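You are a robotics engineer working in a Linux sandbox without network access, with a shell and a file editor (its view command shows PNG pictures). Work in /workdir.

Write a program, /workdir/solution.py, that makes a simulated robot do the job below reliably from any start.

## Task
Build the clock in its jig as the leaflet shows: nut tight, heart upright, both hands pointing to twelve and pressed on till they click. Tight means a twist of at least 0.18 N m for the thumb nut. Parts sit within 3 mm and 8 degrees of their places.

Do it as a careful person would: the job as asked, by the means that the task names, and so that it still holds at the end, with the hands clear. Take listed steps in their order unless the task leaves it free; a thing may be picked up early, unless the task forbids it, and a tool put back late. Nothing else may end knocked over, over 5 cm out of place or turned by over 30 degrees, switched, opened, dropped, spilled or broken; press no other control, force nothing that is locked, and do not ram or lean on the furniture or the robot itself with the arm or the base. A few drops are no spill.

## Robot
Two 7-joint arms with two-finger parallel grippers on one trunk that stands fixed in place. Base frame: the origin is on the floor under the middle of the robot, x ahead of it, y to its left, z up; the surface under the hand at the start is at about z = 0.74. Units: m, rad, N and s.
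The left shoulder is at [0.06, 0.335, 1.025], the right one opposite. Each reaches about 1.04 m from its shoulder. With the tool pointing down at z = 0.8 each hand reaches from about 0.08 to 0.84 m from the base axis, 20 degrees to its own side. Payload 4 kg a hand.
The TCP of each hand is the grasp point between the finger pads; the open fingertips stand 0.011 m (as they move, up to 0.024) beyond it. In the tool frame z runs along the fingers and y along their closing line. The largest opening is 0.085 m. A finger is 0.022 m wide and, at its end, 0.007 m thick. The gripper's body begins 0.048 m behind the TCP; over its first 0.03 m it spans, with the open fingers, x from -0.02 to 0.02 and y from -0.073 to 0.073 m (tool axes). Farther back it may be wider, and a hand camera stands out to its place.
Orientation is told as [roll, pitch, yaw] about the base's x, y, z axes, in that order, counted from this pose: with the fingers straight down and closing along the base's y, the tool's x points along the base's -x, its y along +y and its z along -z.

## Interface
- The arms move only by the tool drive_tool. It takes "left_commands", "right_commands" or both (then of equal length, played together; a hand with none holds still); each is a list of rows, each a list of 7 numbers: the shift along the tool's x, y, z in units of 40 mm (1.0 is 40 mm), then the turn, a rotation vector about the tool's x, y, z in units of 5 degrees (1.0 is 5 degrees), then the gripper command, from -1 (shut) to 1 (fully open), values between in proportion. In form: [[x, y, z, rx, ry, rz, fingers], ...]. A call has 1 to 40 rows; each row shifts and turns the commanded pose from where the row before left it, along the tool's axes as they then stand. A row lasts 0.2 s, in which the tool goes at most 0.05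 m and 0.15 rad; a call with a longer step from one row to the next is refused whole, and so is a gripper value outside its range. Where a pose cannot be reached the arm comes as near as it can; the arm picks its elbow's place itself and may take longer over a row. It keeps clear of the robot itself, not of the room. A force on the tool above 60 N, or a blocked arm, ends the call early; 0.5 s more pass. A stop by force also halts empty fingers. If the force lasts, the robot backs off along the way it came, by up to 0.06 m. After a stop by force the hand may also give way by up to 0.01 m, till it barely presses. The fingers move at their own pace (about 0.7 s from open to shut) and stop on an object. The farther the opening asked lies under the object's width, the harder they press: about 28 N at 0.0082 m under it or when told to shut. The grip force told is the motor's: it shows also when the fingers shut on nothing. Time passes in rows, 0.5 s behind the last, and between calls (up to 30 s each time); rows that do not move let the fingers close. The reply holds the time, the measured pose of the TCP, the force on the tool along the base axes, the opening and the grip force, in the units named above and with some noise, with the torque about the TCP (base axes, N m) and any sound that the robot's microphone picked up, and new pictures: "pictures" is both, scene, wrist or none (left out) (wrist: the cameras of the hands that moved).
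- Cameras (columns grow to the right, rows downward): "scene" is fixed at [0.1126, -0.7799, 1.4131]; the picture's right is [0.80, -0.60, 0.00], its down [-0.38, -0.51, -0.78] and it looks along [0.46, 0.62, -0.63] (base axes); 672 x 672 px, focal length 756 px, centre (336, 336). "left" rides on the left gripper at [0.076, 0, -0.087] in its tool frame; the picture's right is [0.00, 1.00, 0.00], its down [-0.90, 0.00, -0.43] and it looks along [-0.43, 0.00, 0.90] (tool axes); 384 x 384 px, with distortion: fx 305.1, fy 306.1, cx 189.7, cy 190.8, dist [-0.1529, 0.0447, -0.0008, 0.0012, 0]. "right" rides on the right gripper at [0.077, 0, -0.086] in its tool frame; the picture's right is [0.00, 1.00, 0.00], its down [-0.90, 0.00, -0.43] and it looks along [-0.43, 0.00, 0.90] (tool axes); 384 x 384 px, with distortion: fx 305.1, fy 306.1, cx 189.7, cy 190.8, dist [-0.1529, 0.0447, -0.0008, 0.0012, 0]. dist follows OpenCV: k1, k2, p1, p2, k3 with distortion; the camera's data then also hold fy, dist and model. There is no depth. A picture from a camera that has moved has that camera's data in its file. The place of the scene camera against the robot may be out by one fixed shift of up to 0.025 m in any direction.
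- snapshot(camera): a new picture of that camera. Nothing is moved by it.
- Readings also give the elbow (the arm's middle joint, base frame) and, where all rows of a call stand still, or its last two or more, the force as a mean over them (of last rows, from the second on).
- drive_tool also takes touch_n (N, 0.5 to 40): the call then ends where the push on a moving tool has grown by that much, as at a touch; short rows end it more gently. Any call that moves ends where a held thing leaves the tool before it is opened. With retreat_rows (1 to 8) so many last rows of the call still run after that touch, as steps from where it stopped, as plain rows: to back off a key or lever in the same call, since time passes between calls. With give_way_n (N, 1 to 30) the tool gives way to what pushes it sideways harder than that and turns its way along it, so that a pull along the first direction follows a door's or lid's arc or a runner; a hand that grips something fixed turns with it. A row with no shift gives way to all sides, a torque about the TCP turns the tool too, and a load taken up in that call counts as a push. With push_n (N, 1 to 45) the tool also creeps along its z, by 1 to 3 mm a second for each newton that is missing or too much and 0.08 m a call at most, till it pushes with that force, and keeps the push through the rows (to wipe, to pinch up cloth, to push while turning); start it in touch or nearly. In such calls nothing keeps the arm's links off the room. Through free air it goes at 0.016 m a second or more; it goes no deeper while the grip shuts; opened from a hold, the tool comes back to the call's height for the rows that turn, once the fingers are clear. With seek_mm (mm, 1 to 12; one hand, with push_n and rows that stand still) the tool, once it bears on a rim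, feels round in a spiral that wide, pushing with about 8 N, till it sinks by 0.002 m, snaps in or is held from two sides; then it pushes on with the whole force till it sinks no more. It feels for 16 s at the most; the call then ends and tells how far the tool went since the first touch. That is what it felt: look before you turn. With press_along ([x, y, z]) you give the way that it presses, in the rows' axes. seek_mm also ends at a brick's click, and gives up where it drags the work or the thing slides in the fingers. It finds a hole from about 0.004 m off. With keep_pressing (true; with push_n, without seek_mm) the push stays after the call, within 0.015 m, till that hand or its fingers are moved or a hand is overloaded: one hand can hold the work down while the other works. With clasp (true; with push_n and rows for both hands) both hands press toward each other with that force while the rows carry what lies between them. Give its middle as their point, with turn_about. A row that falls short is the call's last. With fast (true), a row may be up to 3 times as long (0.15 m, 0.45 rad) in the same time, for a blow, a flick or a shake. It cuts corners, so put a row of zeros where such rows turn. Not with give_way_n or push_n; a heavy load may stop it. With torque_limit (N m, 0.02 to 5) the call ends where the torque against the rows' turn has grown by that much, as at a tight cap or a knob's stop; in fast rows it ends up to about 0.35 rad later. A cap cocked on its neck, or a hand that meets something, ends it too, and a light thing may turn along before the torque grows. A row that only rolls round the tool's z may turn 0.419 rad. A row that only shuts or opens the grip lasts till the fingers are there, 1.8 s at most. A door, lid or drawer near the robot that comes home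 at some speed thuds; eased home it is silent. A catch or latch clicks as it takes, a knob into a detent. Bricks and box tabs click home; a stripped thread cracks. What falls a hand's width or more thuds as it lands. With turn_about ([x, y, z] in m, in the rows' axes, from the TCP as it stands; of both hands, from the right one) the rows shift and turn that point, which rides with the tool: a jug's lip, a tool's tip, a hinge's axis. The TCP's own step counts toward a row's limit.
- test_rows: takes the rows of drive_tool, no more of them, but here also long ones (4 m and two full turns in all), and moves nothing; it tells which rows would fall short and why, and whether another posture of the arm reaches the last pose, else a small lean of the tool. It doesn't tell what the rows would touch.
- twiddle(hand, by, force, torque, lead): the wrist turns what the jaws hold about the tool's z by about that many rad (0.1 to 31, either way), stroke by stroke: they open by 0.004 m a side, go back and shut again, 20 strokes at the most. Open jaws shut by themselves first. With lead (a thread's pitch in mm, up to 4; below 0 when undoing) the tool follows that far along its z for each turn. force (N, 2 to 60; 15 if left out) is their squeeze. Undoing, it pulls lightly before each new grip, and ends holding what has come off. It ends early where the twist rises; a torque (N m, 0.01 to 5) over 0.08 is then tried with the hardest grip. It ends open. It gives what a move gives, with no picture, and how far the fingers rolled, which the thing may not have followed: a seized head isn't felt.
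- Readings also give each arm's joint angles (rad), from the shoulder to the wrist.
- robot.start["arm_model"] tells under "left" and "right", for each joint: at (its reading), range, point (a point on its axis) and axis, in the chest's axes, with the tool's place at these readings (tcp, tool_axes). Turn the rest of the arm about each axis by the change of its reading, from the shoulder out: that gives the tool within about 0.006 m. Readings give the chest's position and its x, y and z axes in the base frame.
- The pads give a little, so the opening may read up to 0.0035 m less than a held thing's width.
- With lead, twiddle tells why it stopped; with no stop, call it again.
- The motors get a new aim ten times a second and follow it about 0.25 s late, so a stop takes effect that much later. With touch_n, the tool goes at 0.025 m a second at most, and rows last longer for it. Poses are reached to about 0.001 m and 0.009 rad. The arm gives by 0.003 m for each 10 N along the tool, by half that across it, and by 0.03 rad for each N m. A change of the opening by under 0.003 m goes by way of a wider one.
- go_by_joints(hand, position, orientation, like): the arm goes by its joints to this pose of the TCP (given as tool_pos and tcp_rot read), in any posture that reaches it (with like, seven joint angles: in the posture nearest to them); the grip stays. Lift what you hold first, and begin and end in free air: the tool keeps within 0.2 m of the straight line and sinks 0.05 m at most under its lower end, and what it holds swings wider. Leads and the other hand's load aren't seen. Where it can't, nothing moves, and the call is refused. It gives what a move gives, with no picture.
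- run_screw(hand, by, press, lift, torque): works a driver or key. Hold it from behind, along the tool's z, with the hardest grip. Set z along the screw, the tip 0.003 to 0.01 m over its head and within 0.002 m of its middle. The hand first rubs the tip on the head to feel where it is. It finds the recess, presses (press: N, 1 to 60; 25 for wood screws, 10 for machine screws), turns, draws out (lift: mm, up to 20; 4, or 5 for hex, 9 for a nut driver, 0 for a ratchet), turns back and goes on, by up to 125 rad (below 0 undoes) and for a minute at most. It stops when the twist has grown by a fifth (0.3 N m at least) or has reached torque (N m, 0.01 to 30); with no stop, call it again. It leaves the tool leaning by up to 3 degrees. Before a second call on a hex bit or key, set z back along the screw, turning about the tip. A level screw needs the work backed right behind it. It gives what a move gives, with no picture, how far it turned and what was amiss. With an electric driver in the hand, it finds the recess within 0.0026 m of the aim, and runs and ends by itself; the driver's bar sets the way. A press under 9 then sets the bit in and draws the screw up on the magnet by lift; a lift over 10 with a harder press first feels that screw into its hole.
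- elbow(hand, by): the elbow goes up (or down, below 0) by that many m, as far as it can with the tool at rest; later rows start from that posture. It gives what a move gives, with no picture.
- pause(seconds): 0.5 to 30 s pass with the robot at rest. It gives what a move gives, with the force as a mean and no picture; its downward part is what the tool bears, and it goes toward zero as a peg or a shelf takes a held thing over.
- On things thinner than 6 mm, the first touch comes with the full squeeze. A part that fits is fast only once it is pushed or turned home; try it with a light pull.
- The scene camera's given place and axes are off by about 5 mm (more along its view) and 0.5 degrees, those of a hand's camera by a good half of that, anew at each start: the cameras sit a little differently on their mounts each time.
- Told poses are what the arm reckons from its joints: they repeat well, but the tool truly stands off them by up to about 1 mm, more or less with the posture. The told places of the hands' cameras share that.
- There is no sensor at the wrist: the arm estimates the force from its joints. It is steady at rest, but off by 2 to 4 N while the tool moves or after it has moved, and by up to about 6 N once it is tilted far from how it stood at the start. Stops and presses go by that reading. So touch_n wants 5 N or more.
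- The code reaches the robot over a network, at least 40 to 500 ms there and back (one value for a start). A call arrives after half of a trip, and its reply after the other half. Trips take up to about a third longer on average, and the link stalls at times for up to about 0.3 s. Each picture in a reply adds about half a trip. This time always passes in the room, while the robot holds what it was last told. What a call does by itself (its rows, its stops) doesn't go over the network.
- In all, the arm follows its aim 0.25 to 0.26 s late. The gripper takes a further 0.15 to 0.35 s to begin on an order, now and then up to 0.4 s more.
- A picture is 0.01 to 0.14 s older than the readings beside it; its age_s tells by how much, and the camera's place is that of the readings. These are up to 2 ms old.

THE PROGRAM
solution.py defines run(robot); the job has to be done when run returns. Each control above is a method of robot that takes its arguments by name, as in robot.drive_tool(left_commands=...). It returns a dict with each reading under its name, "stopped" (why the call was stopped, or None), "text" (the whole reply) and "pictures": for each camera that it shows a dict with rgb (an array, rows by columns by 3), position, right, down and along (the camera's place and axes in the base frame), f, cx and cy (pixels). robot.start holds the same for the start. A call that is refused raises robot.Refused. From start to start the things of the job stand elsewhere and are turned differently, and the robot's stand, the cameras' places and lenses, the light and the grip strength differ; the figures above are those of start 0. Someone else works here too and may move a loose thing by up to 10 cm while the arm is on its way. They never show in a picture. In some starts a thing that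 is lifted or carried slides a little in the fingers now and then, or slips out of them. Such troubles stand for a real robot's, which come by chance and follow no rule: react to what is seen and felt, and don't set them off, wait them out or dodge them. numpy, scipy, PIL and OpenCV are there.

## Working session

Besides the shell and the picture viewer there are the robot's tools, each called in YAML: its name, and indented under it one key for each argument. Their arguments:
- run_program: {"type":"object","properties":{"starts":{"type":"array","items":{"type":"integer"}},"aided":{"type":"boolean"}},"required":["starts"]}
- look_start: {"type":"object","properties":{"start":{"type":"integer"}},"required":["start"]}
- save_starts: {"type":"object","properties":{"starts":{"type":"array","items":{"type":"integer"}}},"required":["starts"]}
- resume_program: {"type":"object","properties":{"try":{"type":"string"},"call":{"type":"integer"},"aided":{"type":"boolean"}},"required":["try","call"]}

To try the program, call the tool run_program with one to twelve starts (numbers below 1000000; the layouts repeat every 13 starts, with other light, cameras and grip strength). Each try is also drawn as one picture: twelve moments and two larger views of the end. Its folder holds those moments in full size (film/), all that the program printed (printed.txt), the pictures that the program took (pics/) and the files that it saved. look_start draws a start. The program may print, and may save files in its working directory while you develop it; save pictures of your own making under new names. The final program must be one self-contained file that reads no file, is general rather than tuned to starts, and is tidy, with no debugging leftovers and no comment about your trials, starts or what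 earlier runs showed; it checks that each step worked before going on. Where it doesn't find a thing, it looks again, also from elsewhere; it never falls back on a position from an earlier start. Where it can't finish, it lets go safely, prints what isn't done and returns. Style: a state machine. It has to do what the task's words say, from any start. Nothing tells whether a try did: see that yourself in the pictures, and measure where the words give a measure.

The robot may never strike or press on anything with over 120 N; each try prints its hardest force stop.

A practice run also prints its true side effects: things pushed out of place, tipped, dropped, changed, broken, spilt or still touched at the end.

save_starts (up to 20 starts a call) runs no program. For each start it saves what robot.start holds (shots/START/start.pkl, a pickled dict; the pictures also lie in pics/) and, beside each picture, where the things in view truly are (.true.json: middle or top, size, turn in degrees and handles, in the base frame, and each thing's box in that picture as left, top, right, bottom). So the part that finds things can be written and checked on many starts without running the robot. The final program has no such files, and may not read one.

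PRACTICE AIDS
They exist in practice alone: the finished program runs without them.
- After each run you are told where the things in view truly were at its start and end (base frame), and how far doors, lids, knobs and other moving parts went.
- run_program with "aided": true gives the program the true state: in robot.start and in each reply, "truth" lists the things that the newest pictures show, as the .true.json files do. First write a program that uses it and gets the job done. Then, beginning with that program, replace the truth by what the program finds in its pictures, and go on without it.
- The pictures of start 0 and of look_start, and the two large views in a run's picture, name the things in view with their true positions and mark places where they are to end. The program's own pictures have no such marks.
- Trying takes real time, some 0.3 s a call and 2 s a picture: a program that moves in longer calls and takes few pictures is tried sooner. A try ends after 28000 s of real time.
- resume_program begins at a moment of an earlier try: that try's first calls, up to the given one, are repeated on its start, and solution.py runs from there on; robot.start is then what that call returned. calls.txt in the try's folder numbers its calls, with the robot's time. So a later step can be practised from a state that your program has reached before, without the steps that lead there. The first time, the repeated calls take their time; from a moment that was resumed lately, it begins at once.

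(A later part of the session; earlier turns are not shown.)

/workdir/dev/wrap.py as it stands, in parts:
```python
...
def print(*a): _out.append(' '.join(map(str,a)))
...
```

run_program:
  starts: [1001,1002,1003,1004,1005,1006,1007,1008,1009,1010,1011,1012]

```text
start 1001: the program ran to its end; ended at 1163 s after 300 calls; force stops 0; side effects: none; picture: runs/031_start1001/film.png
truly, at the start (base frame, m): clock movement middle [0.561, -0.002, 0.771], turned 104.0 degrees; clock dial middle [0.47, -0.441, 0.749], turned -49.0 degrees; round peg middle [0.562, -0.085, 0.752], turned -36.0 degrees; heart peg middle [0.72, -0.066, 0.751], turned 53.0 degrees; round peg middle [0.434, -0.01, 0.752], turned 89.0 degrees; round peg middle [0.764, -0.164, 0.752], turned 92.0 degrees; square peg middle [0.452, -0.089, 0.751], turned 17.0 degrees; round peg middle [0.426, -0.154, 0.752], turned -28.0 degrees; round peg middle [0.481, -0.232, 0.752], turned 155.0 degrees; square peg middle [0.729, 0.058, 0.751], turned 152.0 degrees; round peg middle [0.84, 0.157, 0.752], turned 34.0 degrees; square peg middle [0.475, -0.159, 0.751], turned 112.0 degrees; round peg middle [0.463, 0.131, 0.752], turned -82.0 degrees; round peg middle [0.471, 0.217, 0.752], turned 50.0 degrees; thumb nut middle [0.771, -0.066, 0.744], turned -46.0 degrees; hour hand middle [0.862, 0.073, 0.745], turned -119.0 degrees
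truly, at the end (base frame, m): clock dial middle [0.615, -0.179, 0.775], turned -89.0 degrees; round peg middle [0.545, -0.14, 0.779], turned -35.0 degrees; heart peg middle [0.694, -0.179, 0.778], turned -89.0 degrees; round peg middle [0.655, -0.248, 0.779], turned 58.0 degrees; round peg middle [0.654, -0.11, 0.779], turned 100.0 degrees; square peg middle [0.614, -0.099, 0.778], turned 1.0 degrees; round peg middle [0.546, -0.22, 0.779], turned -43.0 degrees; round peg middle [0.684, -0.219, 0.779], turned 155.0 degrees; square peg middle [0.535, -0.18, 0.778], turned -179.0 degrees; round peg middle [0.684, -0.139, 0.779], turned 6.0 degrees; square peg middle [0.615, -0.259, 0.778], turned 91.0 degrees; round peg middle [0.575, -0.249, 0.779], turned -115.0 degrees; round peg middle [0.574, -0.11, 0.779], turned 20.0 degrees; thumb nut middle [0.615, -0.179, 0.789], turned -89.0 degrees; hour hand middle [0.634, -0.179, 0.8], turned -90.0 degrees; minute hand middle [0.645, -0.179, 0.812], turned -90.0 degrees
The clock is built.

start 1002: the program ran to its end; ended at 1026 s after 288 calls; force stops 0; side effects: none; picture: runs/031_start1002/film.png
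truly, at the start (base frame, m): clock movement middle [0.396, 0.039, 0.771], turned -162.0 degrees; clock dial middle [0.581, -0.523, 0.749], turned -126.0 degrees; round peg middle [0.438, -0.117, 0.752], turned 81.0 degrees; heart peg middle [0.425, 0.17, 0.751], turned -103.0 degrees; round peg middle [0.485, 0.036, 0.752], turned -142.0 degrees; round peg middle [0.795, 0.297, 0.752], turned -87.0 degrees; square peg middle [0.413, -0.045, 0.751], turned 161.0 degrees; round peg middle [0.677, 0.003, 0.752], turned -74.0 degrees; round peg middle [0.555, 0.314, 0.752], turned -133.0 degrees; square peg middle [0.532, -0.007, 0.751], turned 30.0 degrees; round peg middle [0.744, -0.03, 0.752], turned 47.0 degrees; square peg middle [0.622, -0.044, 0.751], turned 46.0 degrees; round peg middle [0.802, 0.096, 0.752], turned 103.0 degrees; round peg middle [0.485, 0.106, 0.752], turned -70.0 degrees; thumb nut middle [0.751, -0.278, 0.744], turned 159.0 degrees; hour hand middle [0.69, -0.069, 0.745], turned 91.0 degrees
truly, at the end (base frame, m): clock movement middle [0.622, -0.18, 0.781], turned -90.0 degrees; clock dial middle [0.614, -0.181, 0.775], turned -91.0 degrees; round peg middle [0.545, -0.14, 0.779], turned 69.0 degrees; heart peg middle [0.694, -0.182, 0.778], turned -90.0 degrees; round peg middle [0.653, -0.251, 0.779], turned -173.0 degrees; round peg middle [0.654, -0.112, 0.779], turned -118.0 degrees; square peg middle [0.613, -0.261, 0.778], turned 89.0 degrees; round peg middle [0.544, -0.22, 0.779], turned -87.0 degrees; round peg middle [0.682, -0.222, 0.779], turned -176.0 degrees; square peg middle [0.615, -0.101, 0.778], turned -1.0 degrees; round peg middle [0.683, -0.142, 0.779], turned 31.0 degrees; square peg middle [0.534, -0.18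, 0.778], turned 0.0 degrees; round peg middle [0.573, -0.25, 0.779], turned 124.0 degrees; round peg middle [0.575, -0.111, 0.779], turned -86.0 degrees; thumb nut middle [0.614, -0.18, 0.789], turned 124.0 degrees; hour hand middle [0.633, -0.181, 0.8], turned -91.0 degrees
The clock is built.

start 1003: the program ran to its end; ended at 1082 s after 290 calls; force stops 0; side effects: none; picture: runs/031_start1003/film.png
truly, at the start (base frame, m): clock movement middle [0.499, 0.103, 0.771], turned 154.0 degrees; clock dial middle [0.611, -0.375, 0.749], turned 23.0 degrees; round peg middle [0.527, 0.368, 0.752], turned -151.0 degrees; heart peg middle [0.568, 0.205, 0.751], turned -106.0 degrees; round peg middle [0.671, 0.473, 0.752], turned 172.0 degrees; round peg middle [0.701, 0.135, 0.752], turned 88.0 degrees; square peg middle [0.756, 0.101, 0.751], turned 109.0 degrees; round peg middle [0.843, 0.271, 0.752], turned 77.0 degrees; round peg middle [0.617, 0.125, 0.752], turned 49.0 degrees; square peg middle [0.802, 0.092, 0.751], turned 21.0 degrees; round peg middle [0.779, 0.443, 0.752], turned -114.0 degrees; square peg middle [0.925, 0.378, 0.751], turned -58.0 degrees; round peg middle [0.699, 0.079, 0.752], turned -170.0 degrees; round peg middle [0.516, 0.186, 0.752], turned -115.0 degrees; thumb nut middle [0.672, -0.196, 0.744], turned 168.0 degrees; hour hand middle [0.738, -0.187, 0.745], turned 70.0 degrees
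truly, at the end (base frame, m): clock movement middle [0.672, -0.03, 0.781], turned -90.0 degrees; clock dial middle [0.664, -0.03, 0.775], turned -90.0 degrees; round peg middle [0.595, 0.01, 0.779], turned -169.0 degrees; round peg middle [0.704, -0.099, 0.779], turned 127.0 degrees; round peg middle [0.705, 0.039, 0.779], turned 87.0 degrees; square peg middle [0.585, -0.03, 0.778], turned 90.0 degrees; round peg middle [0.595, -0.07, 0.779], turned 46.0 degrees; square peg middle [0.664, -0.11, 0.778], turned 90.0 degrees; square peg middle [0.665, 0.05, 0.778], turned 179.0 degrees; round peg middle [0.624, -0.099, 0.779], turned 143.0 degrees; round peg middle [0.625, 0.04, 0.779], turned -128.0 degrees; thumb nut middle [0.664, -0.03, 0.789], turned 164.0 degrees; minute hand middle [0.694, -0.03, 0.812], turned -91.0 degrees
The clock is built.

start 1004: the program ran to its end; ended at 1147 s after 309 calls; force stops 0; side effects: none; picture: runs/031_start1004/film.png
truly, at the start (base frame, m): clock movement middle [0.409, -0.159, 0.771], turned 119.0 degrees; clock dial middle [0.477, -0.54, 0.749], turned -154.0 degrees; round peg middle [0.43, 0.113, 0.752], turned 22.0 degrees; heart peg middle [0.732, 0.193, 0.751], turned -48.0 degrees; round peg middle [0.487, -0.377, 0.752], turned -180.0 degrees; round peg middle [0.577, -0.101, 0.752], turned 61.0 degrees; square peg middle [0.502, -0.248, 0.751], turned 135.0 degrees; round peg middle [0.687, -0.12, 0.752], turned -159.0 degrees; round peg middle [0.735, 0.121, 0.752], turned 13.0 degrees; square peg middle [0.643, -0.103, 0.751], turned 39.0 degrees; round peg middle [0.777, -0.044, 0.752], turned 36.0 degrees; square peg middle [0.788, 0.12, 0.751], turned 37.0 degrees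; round peg middle [0.62, 0.24, 0.752], turned 127.0 degrees; round peg middle [0.75, -0.203, 0.752], turned -18.0 degrees; thumb nut middle [0.524, -0.131, 0.744], turned -84.0 degrees; hour hand middle [0.753, -0.32, 0.745], turned 133.0 degrees
truly, at the end (base frame, m): clock movement middle [0.622, -0.28, 0.781], turned -91.0 degrees; clock dial middle [0.615, -0.28, 0.775], turned -90.0 degrees; heart peg middle [0.695, -0.28, 0.778], turned -90.0 degrees; round peg middle [0.654, -0.35, 0.779], turned -179.0 degrees; round peg middle [0.684, -0.32, 0.779], turned -17.0 degrees; square peg middle [0.615, -0.36, 0.778], turned 0.0 degrees; round peg middle [0.684, -0.24, 0.779], turned 14.0 degrees; square peg middle [0.534, -0.28, 0.778], turned -1.0 degrees; round peg middle [0.575, -0.349, 0.779], turned 110.0 degrees; thumb nut middle [0.614, -0.28, 0.789], turned -148.0 degrees; minute hand middle [0.644, -0.28, 0.812], turned -90.0 degrees
GRASP minute hand: the fingers closed to 0 mm on it
ALIGN brown peg at 11: it slipped out of the fingers
The clock is built.

start 1005: the program ran to its end; ended at 1226 s after 331 calls; force stops 0; side effects: none; picture: runs/031_start1005/film.png
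truly, at the start (base frame, m): clock movement middle [0.589, -0.014, 0.771], turned -7.0 degrees; clock dial middle [0.524, -0.399, 0.749], turned -152.0 degrees; round peg middle [0.492, 0.126, 0.752], turned 124.0 degrees; heart peg middle [0.672, -0.084, 0.751], turned -39.0 degrees; round peg middle [0.44, 0.251, 0.752], turned 129.0 degrees; round peg middle [0.724, -0.104, 0.752], turned -167.0 degrees; square peg middle [0.813, 0.188, 0.751], turned 93.0 degrees; round peg middle [0.758, -0.02, 0.752], turned -149.0 degrees; round peg middle [0.462, -0.078, 0.752], turned 129.0 degrees; square peg middle [0.805, 0.115, 0.751], turned -119.0 degrees; round peg middle [0.514, 0.2, 0.752], turned 118.0 degrees; square peg middle [0.398, 0.199, 0.751], turned -46.0 degrees; round peg middle [0.598, 0.309, 0.752], turned 17.0 degrees; round peg middle [0.736, 0.097, 0.752], turned 170.0 degrees; thumb nut middle [0.759, 0.25, 0.744], turned 75.0 degrees; hour hand middle [0.753, -0.232, 0.745], turned 113.0 degrees
truly, at the end (base frame, m): clock dial middle [0.614, -0.179, 0.775], turned -90.0 degrees; round peg middle [0.545, -0.14, 0.779], turned 94.0 degrees; heart peg middle [0.694, -0.178, 0.778], turned -89.0 degrees; round peg middle [0.655, -0.248, 0.779], turned 88.0 degrees; round peg middle [0.654, -0.109, 0.779], turned -161.0 degrees; square peg middle [0.535, -0.18, 0.778], turned 1.0 degrees; round peg middle [0.545, -0.22, 0.779], turned -121.0 degrees; round peg middle [0.684, -0.218, 0.779], turned 114.0 degrees; square peg middle [0.614, -0.099, 0.778], turned -179.0 degrees; round peg middle [0.683, -0.139, 0.779], turned 91.0 degrees; square peg middle [0.615, -0.259, 0.778], turned -90.0 degrees; round peg middle [0.575, -0.249, 0.779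], turned 31.0 degrees; round peg middle [0.574, -0.11, 0.779], turned -175.0 degrees; thumb nut middle [0.614, -0.179, 0.789], turned 5.0 degrees; hour hand middle [0.633, -0.179, 0.8], turned -89.0 degrees; minute hand middle [0.644, -0.179, 0.812], turned -89.0 degrees
ALIGN square peg at 3: it slipped out of the fingers
ALIGN yellow peg at 2: it slipped out of the fingers
ALIGN hour hand: it has slid too far in the fingers to be pressed on
The clock is built.

start 1006: the program ran to its end; ended at 1068 s after 288 calls; force stops 0; side effects: none; picture: runs/031_start1006/film.png
truly, at the start (base frame, m): clock movement middle [0.585, 0.014, 0.771], turned -10.0 degrees; clock dial middle [0.595, -0.463, 0.749], turned 81.0 degrees; round peg middle [0.712, 0.08, 0.752], turned -158.0 degrees; heart peg middle [0.517, 0.228, 0.751], turned -163.0 degrees; round peg middle [0.739, 0.239, 0.752], turned 111.0 degrees; round peg middle [0.682, -0.216, 0.752], turned -87.0 degrees; square peg middle [0.756, -0.099, 0.751], turned 24.0 degrees; round peg middle [0.711, 0.029, 0.752], turned -123.0 degrees; round peg middle [0.66, 0.009, 0.752], turned 171.0 degrees; square peg middle [0.704, 0.328, 0.751], turned 134.0 degrees; round peg middle [0.649, 0.058, 0.752], turned 124.0 degrees; square peg middle [0.522, 0.02, 0.751], turned -32.0 degrees; round peg middle [0.752, 0.132, 0.752], turned -104.0 degrees; round peg middle [0.414, 0.079, 0.752], turned 136.0 degrees; thumb nut middle [0.744, -0.031, 0.744], turned 24.0 degrees; hour hand middle [0.403, 0.026, 0.745], turned 108.0 degrees
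truly, at the end (base frame, m): clock movement middle [0.622, -0.13, 0.781], turned -91.0 degrees; clock dial middle [0.614, -0.13, 0.775], turned -90.0 degrees; round peg middle [0.545, -0.09, 0.779], turned 170.0 degrees; heart peg middle [0.694, -0.129, 0.778], turned -90.0 degrees; round peg middle [0.655, -0.199, 0.779], turned 80.0 degrees; round peg middle [0.654, -0.06, 0.779], turned -37.0 degrees; square peg middle [0.614, -0.05, 0.778], turned 0.0 degrees; round peg middle [0.545, -0.17, 0.779], turned -141.0 degrees; round peg middle [0.684, -0.17, 0.779], turned 155.0 degrees; square peg middle [0.615, -0.209, 0.778], turned 0.0 degrees; round peg middle [0.684, -0.09, 0.779], turned 110.0 degrees; square peg middle [0.535, -0.13, 0.778], turned -90.0 degrees; round peg middle [0.575, -0.199, 0.779], turned -134.0 degrees; round peg middle [0.574, -0.06, 0.779], turned 120.0 degrees; thumb nut middle [0.614, -0.13, 0.789], turned -24.0 degrees; hour hand middle [0.633, -0.13, 0.8], turned -90.0 degrees
The clock is built.

start 1007: the program ran to its end; ended at 1231 s after 320 calls; force stops 0; side effects: none; picture: runs/031_start1007/film.png
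truly, at the start (base frame, m): clock movement middle [0.583, -0.095, 0.771], turned -95.0 degrees; clock dial middle [0.491, -0.523, 0.749], turned -61.0 degrees; round peg middle [0.777, 0.074, 0.752], turned 90.0 degrees; heart peg middle [0.746, -0.232, 0.751], turned -166.0 degrees; round peg middle [0.427, -0.236, 0.752], turned 174.0 degrees; round peg middle [0.712, -0.356, 0.752], turned 7.0 degrees; square peg middle [0.667, 0.218, 0.751], turned 150.0 degrees; round peg middle [0.775, -0.026, 0.752], turned 88.0 degrees; round peg middle [0.75, -0.083, 0.752], turned -142.0 degrees; square peg middle [0.754, -0.308, 0.751], turned -96.0 degrees; round peg middle [0.736, -0.188, 0.752], turned -100.0 degrees; square peg middle [0.62, -0.161, 0.751], turned -149.0 degrees; round peg middle [0.755, 0.017, 0.752], turned -22.0 degrees; round peg middle [0.706, -0.3, 0.752], turned -77.0 degrees; thumb nut middle [0.882, -0.014, 0.744], turned 158.0 degrees; hour hand middle [0.736, -0.134, 0.745], turned -61.0 degrees
truly, at the end (base frame, m): clock movement middle [0.622, -0.28, 0.781], turned -91.0 degrees; clock dial middle [0.614, -0.28, 0.775], turned -90.0 degrees; round peg middle [0.545, -0.24, 0.779], turned 59.0 degrees; heart peg middle [0.694, -0.281, 0.778], turned -89.0 degrees; round peg middle [0.654, -0.35, 0.779], turned 161.0 degrees; round peg middle [0.655, -0.211, 0.779], turned -143.0 degrees; square peg middle [0.615, -0.201, 0.778], turned 180.0 degrees; round peg middle [0.545, -0.32, 0.779], turned 103.0 degrees; round peg middle [0.683, -0.321, 0.779], turned -143.0 degrees; square peg middle [0.614, -0.36, 0.778], turned -90.0 degrees; round peg middle [0.684, -0.241, 0.779], turned -103.0 degrees; square peg middle [0.535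, -0.28, 0.778], turned -90.0 degrees; round peg middle [0.574, -0.35, 0.779], turned -23.0 degrees; round peg middle [0.575, -0.211, 0.779], turned -46.0 degrees; thumb nut middle [0.614, -0.28, 0.789], turned 126.0 degrees; hour hand middle [0.633, -0.28, 0.8], turned -90.0 degrees
GRASP pink peg at 10: it slipped out of the fingers
The clock is built.

start 1008: the program ran to its end; ended at 1237 s after 338 calls; force stops 0; side effects: none; picture: runs/031_start1008/film.png
truly, at the start (base frame, m): clock movement middle [0.555, -0.001, 0.771], turned -86.0 degrees; clock dial middle [0.415, -0.404, 0.749], turned 156.0 degrees; round peg middle [0.858, 0.125, 0.752], turned 68.0 degrees; heart peg middle [0.444, 0.072, 0.751], turned -63.0 degrees; round peg middle [0.736, -0.118, 0.752], turned -73.0 degrees; round peg middle [0.34, 0.018, 0.752], turned 147.0 degrees; square peg middle [0.649, -0.085, 0.749], turned -92.0 degrees; round peg middle [0.491, -0.175, 0.752], turned 40.0 degrees; round peg middle [0.737, 0.152, 0.752], turned -23.0 degrees; square peg middle [0.754, 0.199, 0.751], turned -153.0 degrees; round peg middle [0.581, 0.255, 0.752], turned -180.0 degrees; square peg middle [0.628, 0.022, 0.751], turned -13.0 degrees; round peg middle [0.748, -0.04, 0.752], turned 36.0 degrees; round peg middle [0.451, 0.23, 0.752], turned -44.0 degrees; thumb nut middle [0.614, -0.335, 0.744], turned 30.0 degrees; hour hand middle [0.503, -0.097, 0.745], turned 148.0 degrees
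truly, at the end (base frame, m): clock movement middle [0.622, -0.18, 0.781], turned -90.0 degrees; clock dial middle [0.614, -0.181, 0.775], turned -90.0 degrees; round peg middle [0.545, -0.14, 0.779], turned 67.0 degrees; heart peg middle [0.694, -0.181, 0.778], turned -89.0 degrees; round peg middle [0.654, -0.25, 0.779], turned -73.0 degrees; round peg middle [0.655, -0.111, 0.779], turned 120.0 degrees; square peg middle [0.615, -0.101, 0.778], turned -90.0 degrees; round peg middle [0.545, -0.22, 0.779], turned 43.0 degrees; round peg middle [0.683, -0.221, 0.779], turned -85.0 degrees; square peg middle [0.534, -0.18, 0.778], turned 90.0 degrees; round peg middle [0.684, -0.141, 0.779], turned 117.0 degrees; square peg middle [0.614, -0.26, 0.778], turned 0.0 degrees; round peg middle [0.574, -0.25, 0.779], turned 22.0 degrees; round peg middle [0.575, -0.111, 0.779], turned -73.0 degrees; thumb nut middle [0.614, -0.18, 0.789], turned 28.0 degrees; hour hand middle [0.634, -0.181, 0.8], turned -91.0 degrees
LOCATE square peg at 9: the left arm stopped on its way: None
the heart peg at 12 is no longer where it was
The clock is built.

start 1009: the program ran to its end; ended at 1171 s after 303 calls; force stops 0; side effects: none; picture: runs/031_start1009/film.png
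truly, at the start (base frame, m): clock movement middle [0.497, -0.082, 0.771], turned -175.0 degrees; clock dial middle [0.675, -0.525, 0.749], turned 79.0 degrees; round peg middle [0.408, -0.07, 0.752], turned 133.0 degrees; heart peg middle [0.409, 0.036, 0.751], turned 46.0 degrees; round peg middle [0.634, 0.233, 0.752], turned -33.0 degrees; round peg middle [0.64, -0.11, 0.752], turned 114.0 degrees; square peg middle [0.822, 0.004, 0.751], turned 64.0 degrees; round peg middle [0.536, -0.15, 0.752], turned -176.0 degrees; round peg middle [0.582, -0.089, 0.752], turned -95.0 degrees; square peg middle [0.642, -0.151, 0.751], turned -158.0 degrees; round peg middle [0.527, 0.224, 0.752], turned 128.0 degrees; square peg middle [0.504, 0.126, 0.751], turned 47.0 degrees; round peg middle [0.716, -0.098, 0.752], turned 58.0 degrees; round peg middle [0.624, -0.086, 0.75], turned 147.0 degrees; thumb nut middle [0.698, -0.168, 0.744], turned 23.0 degrees; hour hand middle [0.773, -0.351, 0.745], turned -166.0 degrees
truly, at the end (base frame, m): clock movement middle [0.622, -0.28, 0.781], turned -91.0 degrees; clock dial middle [0.614, -0.281, 0.775], turned -91.0 degrees; round peg middle [0.546, -0.24, 0.779], turned 116.0 degrees; heart peg middle [0.694, -0.282, 0.778], turned -91.0 degrees; round peg middle [0.653, -0.351, 0.779], turned -76.0 degrees; round peg middle [0.655, -0.212, 0.779], turned 177.0 degrees; square peg middle [0.534, -0.279, 0.778], turned -1.0 degrees; round peg middle [0.544, -0.319, 0.779], turned 167.0 degrees; round peg middle [0.683, -0.322, 0.779], turned -126.0 degrees; square peg middle [0.613, -0.361, 0.778], turned -91.0 degrees; round peg middle [0.684, -0.242, 0.779], turned 86.0 degrees; square peg middle [0.616, -0.201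, 0.778], turned 180.0 degrees; round peg middle [0.573, -0.349, 0.779], turned 39.0 degrees; round peg middle [0.575, -0.211, 0.779], turned -56.0 degrees; thumb nut middle [0.614, -0.28, 0.789], turned 5.0 degrees; hour hand middle [0.633, -0.281, 0.8], turned -92.0 degrees
ALIGN square peg at 9: it slipped out of the fingers
The clock is built.

start 1010: the program ran to its end; ended at 1270 s after 333 calls; force stops 0; side effects: none; picture: runs/031_start1010/film.png
truly, at the start (base frame, m): clock movement middle [0.631, 0.107, 0.771], turned 90.0 degrees; clock dial middle [0.581, -0.38, 0.749], turned -9.0 degrees; round peg middle [0.448, 0.214, 0.752], turned -175.0 degrees; heart peg middle [0.763, 0.16, 0.751], turned -104.0 degrees; round peg middle [0.452, 0.127, 0.752], turned 69.0 degrees; round peg middle [0.719, -0.095, 0.752], turned 167.0 degrees; square peg middle [0.405, 0.288, 0.751], turned -154.0 degrees; round peg middle [0.505, -0.085, 0.752], turned 71.0 degrees; round peg middle [0.74, 0.106, 0.752], turned 97.0 degrees; square peg middle [0.765, -0.021, 0.751], turned 5.0 degrees; round peg middle [0.498, 0.008, 0.752], turned 75.0 degrees; square peg middle [0.553, 0.414, 0.751], turned 137.0 degrees; round peg middle [0.596, 0.44, 0.752], turned 26.0 degrees; round peg middle [0.809, 0.201, 0.752], turned -56.0 degrees; thumb nut middle [0.511, 0.29, 0.744], turned -175.0 degrees; hour hand middle [0.747, 0.241, 0.745], turned -33.0 degrees
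truly, at the end (base frame, m): clock movement middle [0.622, -0.08, 0.781], turned -90.0 degrees; clock dial middle [0.614, -0.08, 0.775], turned -90.0 degrees; round peg middle [0.544, -0.041, 0.779], turned 154.0 degrees; heart peg middle [0.694, -0.08, 0.778], turned -90.0 degrees; round peg middle [0.654, -0.149, 0.779], turned 37.0 degrees; round peg middle [0.654, -0.011, 0.779], turned 161.0 degrees; square peg middle [0.614, -0.16, 0.778], turned -180.0 degrees; round peg middle [0.545, -0.12, 0.779], turned 70.0 degrees; round peg middle [0.683, -0.12, 0.779], turned 81.0 degrees; square peg middle [0.614, -0.001, 0.778], turned 0.0 degrees; round peg middle [0.683, -0.04, 0.779], turned 61.0 degrees; square peg middle [0.534, -0.081, 0.778], turned 90.0 degrees; round peg middle [0.574, -0.15, 0.779], turned -35.0 degrees; round peg middle [0.574, -0.011, 0.779], turned -68.0 degrees; thumb nut middle [0.614, -0.08, 0.789], turned 124.0 degrees; hour hand middle [0.633, -0.08, 0.8], turned -91.0 degrees
The clock is built.

start 1011: the program ran to its end; ended at 1248 s after 323 calls; force stops 0; side effects: none; picture: runs/031_start1011/film.png
truly, at the start (base frame, m): clock movement middle [0.537, -0.049, 0.771], turned 71.0 degrees; clock dial middle [0.569, -0.53, 0.749], turned -95.0 degrees; round peg middle [0.772, 0.172, 0.752], turned 177.0 degrees; heart peg middle [0.439, 0.149, 0.751], turned 32.0 degrees; round peg middle [0.493, -0.126, 0.752], turned 98.0 degrees; round peg middle [0.661, -0.019, 0.752], turned 175.0 degrees; square peg middle [0.727, 0.111, 0.751], turned 48.0 degrees; round peg middle [0.727, -0.039, 0.752], turned -63.0 degrees; round peg middle [0.447, -0.05, 0.752], turned 5.0 degrees; square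 peg middle [0.666, 0.029, 0.749], turned -168.0 degrees; round peg middle [0.753, 0.249, 0.752], turned 44.0 degrees; square peg middle [0.811, 0.221, 0.751], turned -40.0 degrees; round peg middle [0.481, 0.102, 0.752], turned 117.0 degrees; round peg middle [0.732, 0.158, 0.752], turned 7.0 degrees; thumb nut middle [0.567, 0.281, 0.744], turned 5.0 degrees; hour hand middle [0.874, 0.105, 0.745], turned -57.0 degrees
truly, at the end (base frame, m): clock dial middle [0.614, -0.179, 0.775], turned -89.0 degrees; round peg middle [0.544, -0.14, 0.779], turned 149.0 degrees; round peg middle [0.655, -0.248, 0.779], turned 83.0 degrees; square peg middle [0.534, -0.18, 0.778], turned 91.0 degrees; round peg middle [0.546, -0.22, 0.779], turned -78.0 degrees; round peg middle [0.684, -0.218, 0.779], turned -11.0 degrees; square peg middle [0.613, -0.099, 0.778], turned 1.0 degrees; square peg middle [0.615, -0.259, 0.778], turned -89.0 degrees; round peg middle [0.575, -0.249, 0.779], turned 88.0 degrees; round peg middle [0.573, -0.111, 0.779], turned -24.0 degrees; thumb nut middle [0.614, -0.18, 0.789], turned -60.0 degrees; hour hand middle [0.634, -0.179, 0.8], turned -89.0 degrees; minute hand middle [0.644, -0.178, 0.812], turned -87.0 degrees
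ALIGN dial: it slipped out of the fingers
The clock is built.

start 1012: the program ran to its end; ended at 1216 s after 315 calls; force stops 0; side effects: none; picture: runs/031_start1012/film.png
truly, at the start (base frame, m): clock movement middle [0.666, 0.22, 0.771], turned 7.0 degrees; clock dial middle [0.514, -0.549, 0.749], turned 69.0 degrees; round peg middle [0.813, -0.043, 0.752], turned 10.0 degrees; heart peg middle [0.865, 0.058, 0.751], turned -78.0 degrees; round peg middle [0.678, -0.101, 0.752], turned 150.0 degrees; round peg middle [0.702, -0.154, 0.752], turned -137.0 degrees; square peg middle [0.725, -0.064, 0.751], turned -4.0 degrees; round peg middle [0.653, -0.163, 0.752], turned -1.0 degrees; round peg middle [0.667, 0.168, 0.752], turned -58.0 degrees; square peg middle [0.767, -0.161, 0.751], turned 160.0 degrees; round peg middle [0.757, 0.101, 0.752], turned -22.0 degrees; square peg middle [0.355, 0.055, 0.751], turned -71.0 degrees; round peg middle [0.765, 0.12, 0.75], turned -175.0 degrees; round peg middle [0.444, 0.156, 0.752], turned -67.0 degrees; thumb nut middle [0.611, -0.118, 0.744], turned -152.0 degrees; hour hand middle [0.771, -0.216, 0.745], turned 134.0 degrees
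truly, at the end (base frame, m): clock movement middle [0.622, -0.28, 0.781], turned -90.0 degrees; clock dial middle [0.615, -0.28, 0.775], turned -90.0 degrees; round peg middle [0.545, -0.24, 0.779], turned 42.0 degrees; heart peg middle [0.694, -0.28, 0.778], turned -91.0 degrees; round peg middle [0.655, -0.349, 0.779], turned 136.0 degrees; round peg middle [0.655, -0.21, 0.779], turned -145.0 degrees; square peg middle [0.535, -0.279, 0.778], turned 0.0 degrees; round peg middle [0.545, -0.32, 0.779], turned -47.0 degrees; round peg middle [0.684, -0.32, 0.779], turned 150.0 degrees; square peg middle [0.615, -0.2, 0.778], turned -180.0 degrees; round peg middle [0.684, -0.24, 0.779], turned -40.0 degrees; square peg middle [0.615, -0.36, 0.778], turned -90.0 degrees; round peg middle [0.575, -0.349, 0.779], turned -172.0 degrees; round peg middle [0.575, -0.21, 0.779], turned -101.0 degrees; thumb nut middle [0.614, -0.28, 0.789], turned -165.0 degrees; hour hand middle [0.633, -0.28, 0.8], turned -90.0 degrees
The clock is built.
```

```bash
cd /workdir && ls runs/031_start1001/pics | tail -8; python3 - <<'E'
import glob,cv2,numpy as np
ims=[]
for s in range(1001,1013):
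    f=sorted(glob.glob(f'/workdir/runs/031_start{s}/pics/*right.png'))
    im=cv2.imread(f[-3]); cv2.putText(im,str(s),(4,18),0,0.7,(0,255,255),2); ims.append(im)
cv2.imwrite('/workdir/v/a.png',np.vstack([np.hstack(ims[i:i+4]) for i in (0,4,8)]))
print(len(f),f[-3:])
E
cmp solution.py runs/031_start1012/solution.py && echo same file
```

```text
346_right.json
346_right.png
347_right.json
347_right.png
348_right.json
348_right.png
350_right.json
350_right.png
130 ['/workdir/runs/031_start1012/pics/358_right.png', '/workdir/runs/031_start1012/pics/359_right.png', '/workdir/runs/031_start1012/pics/360_right.png']
same file
```

View /workdir/v/a.png

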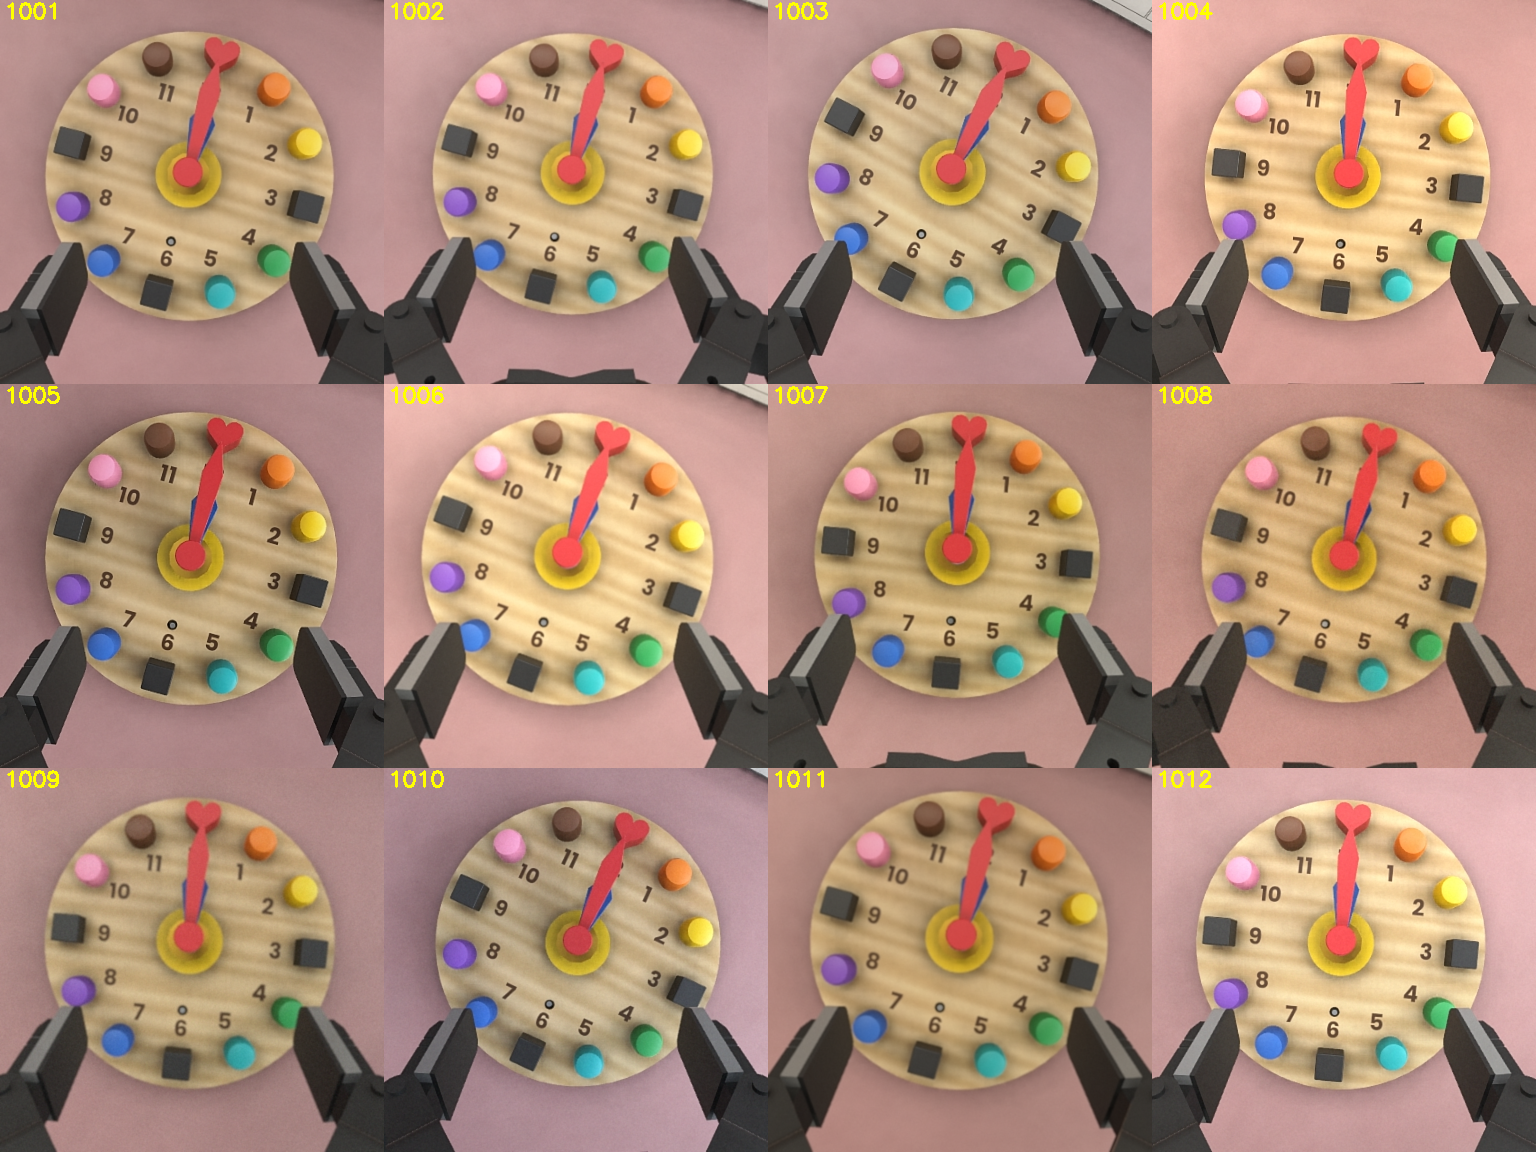

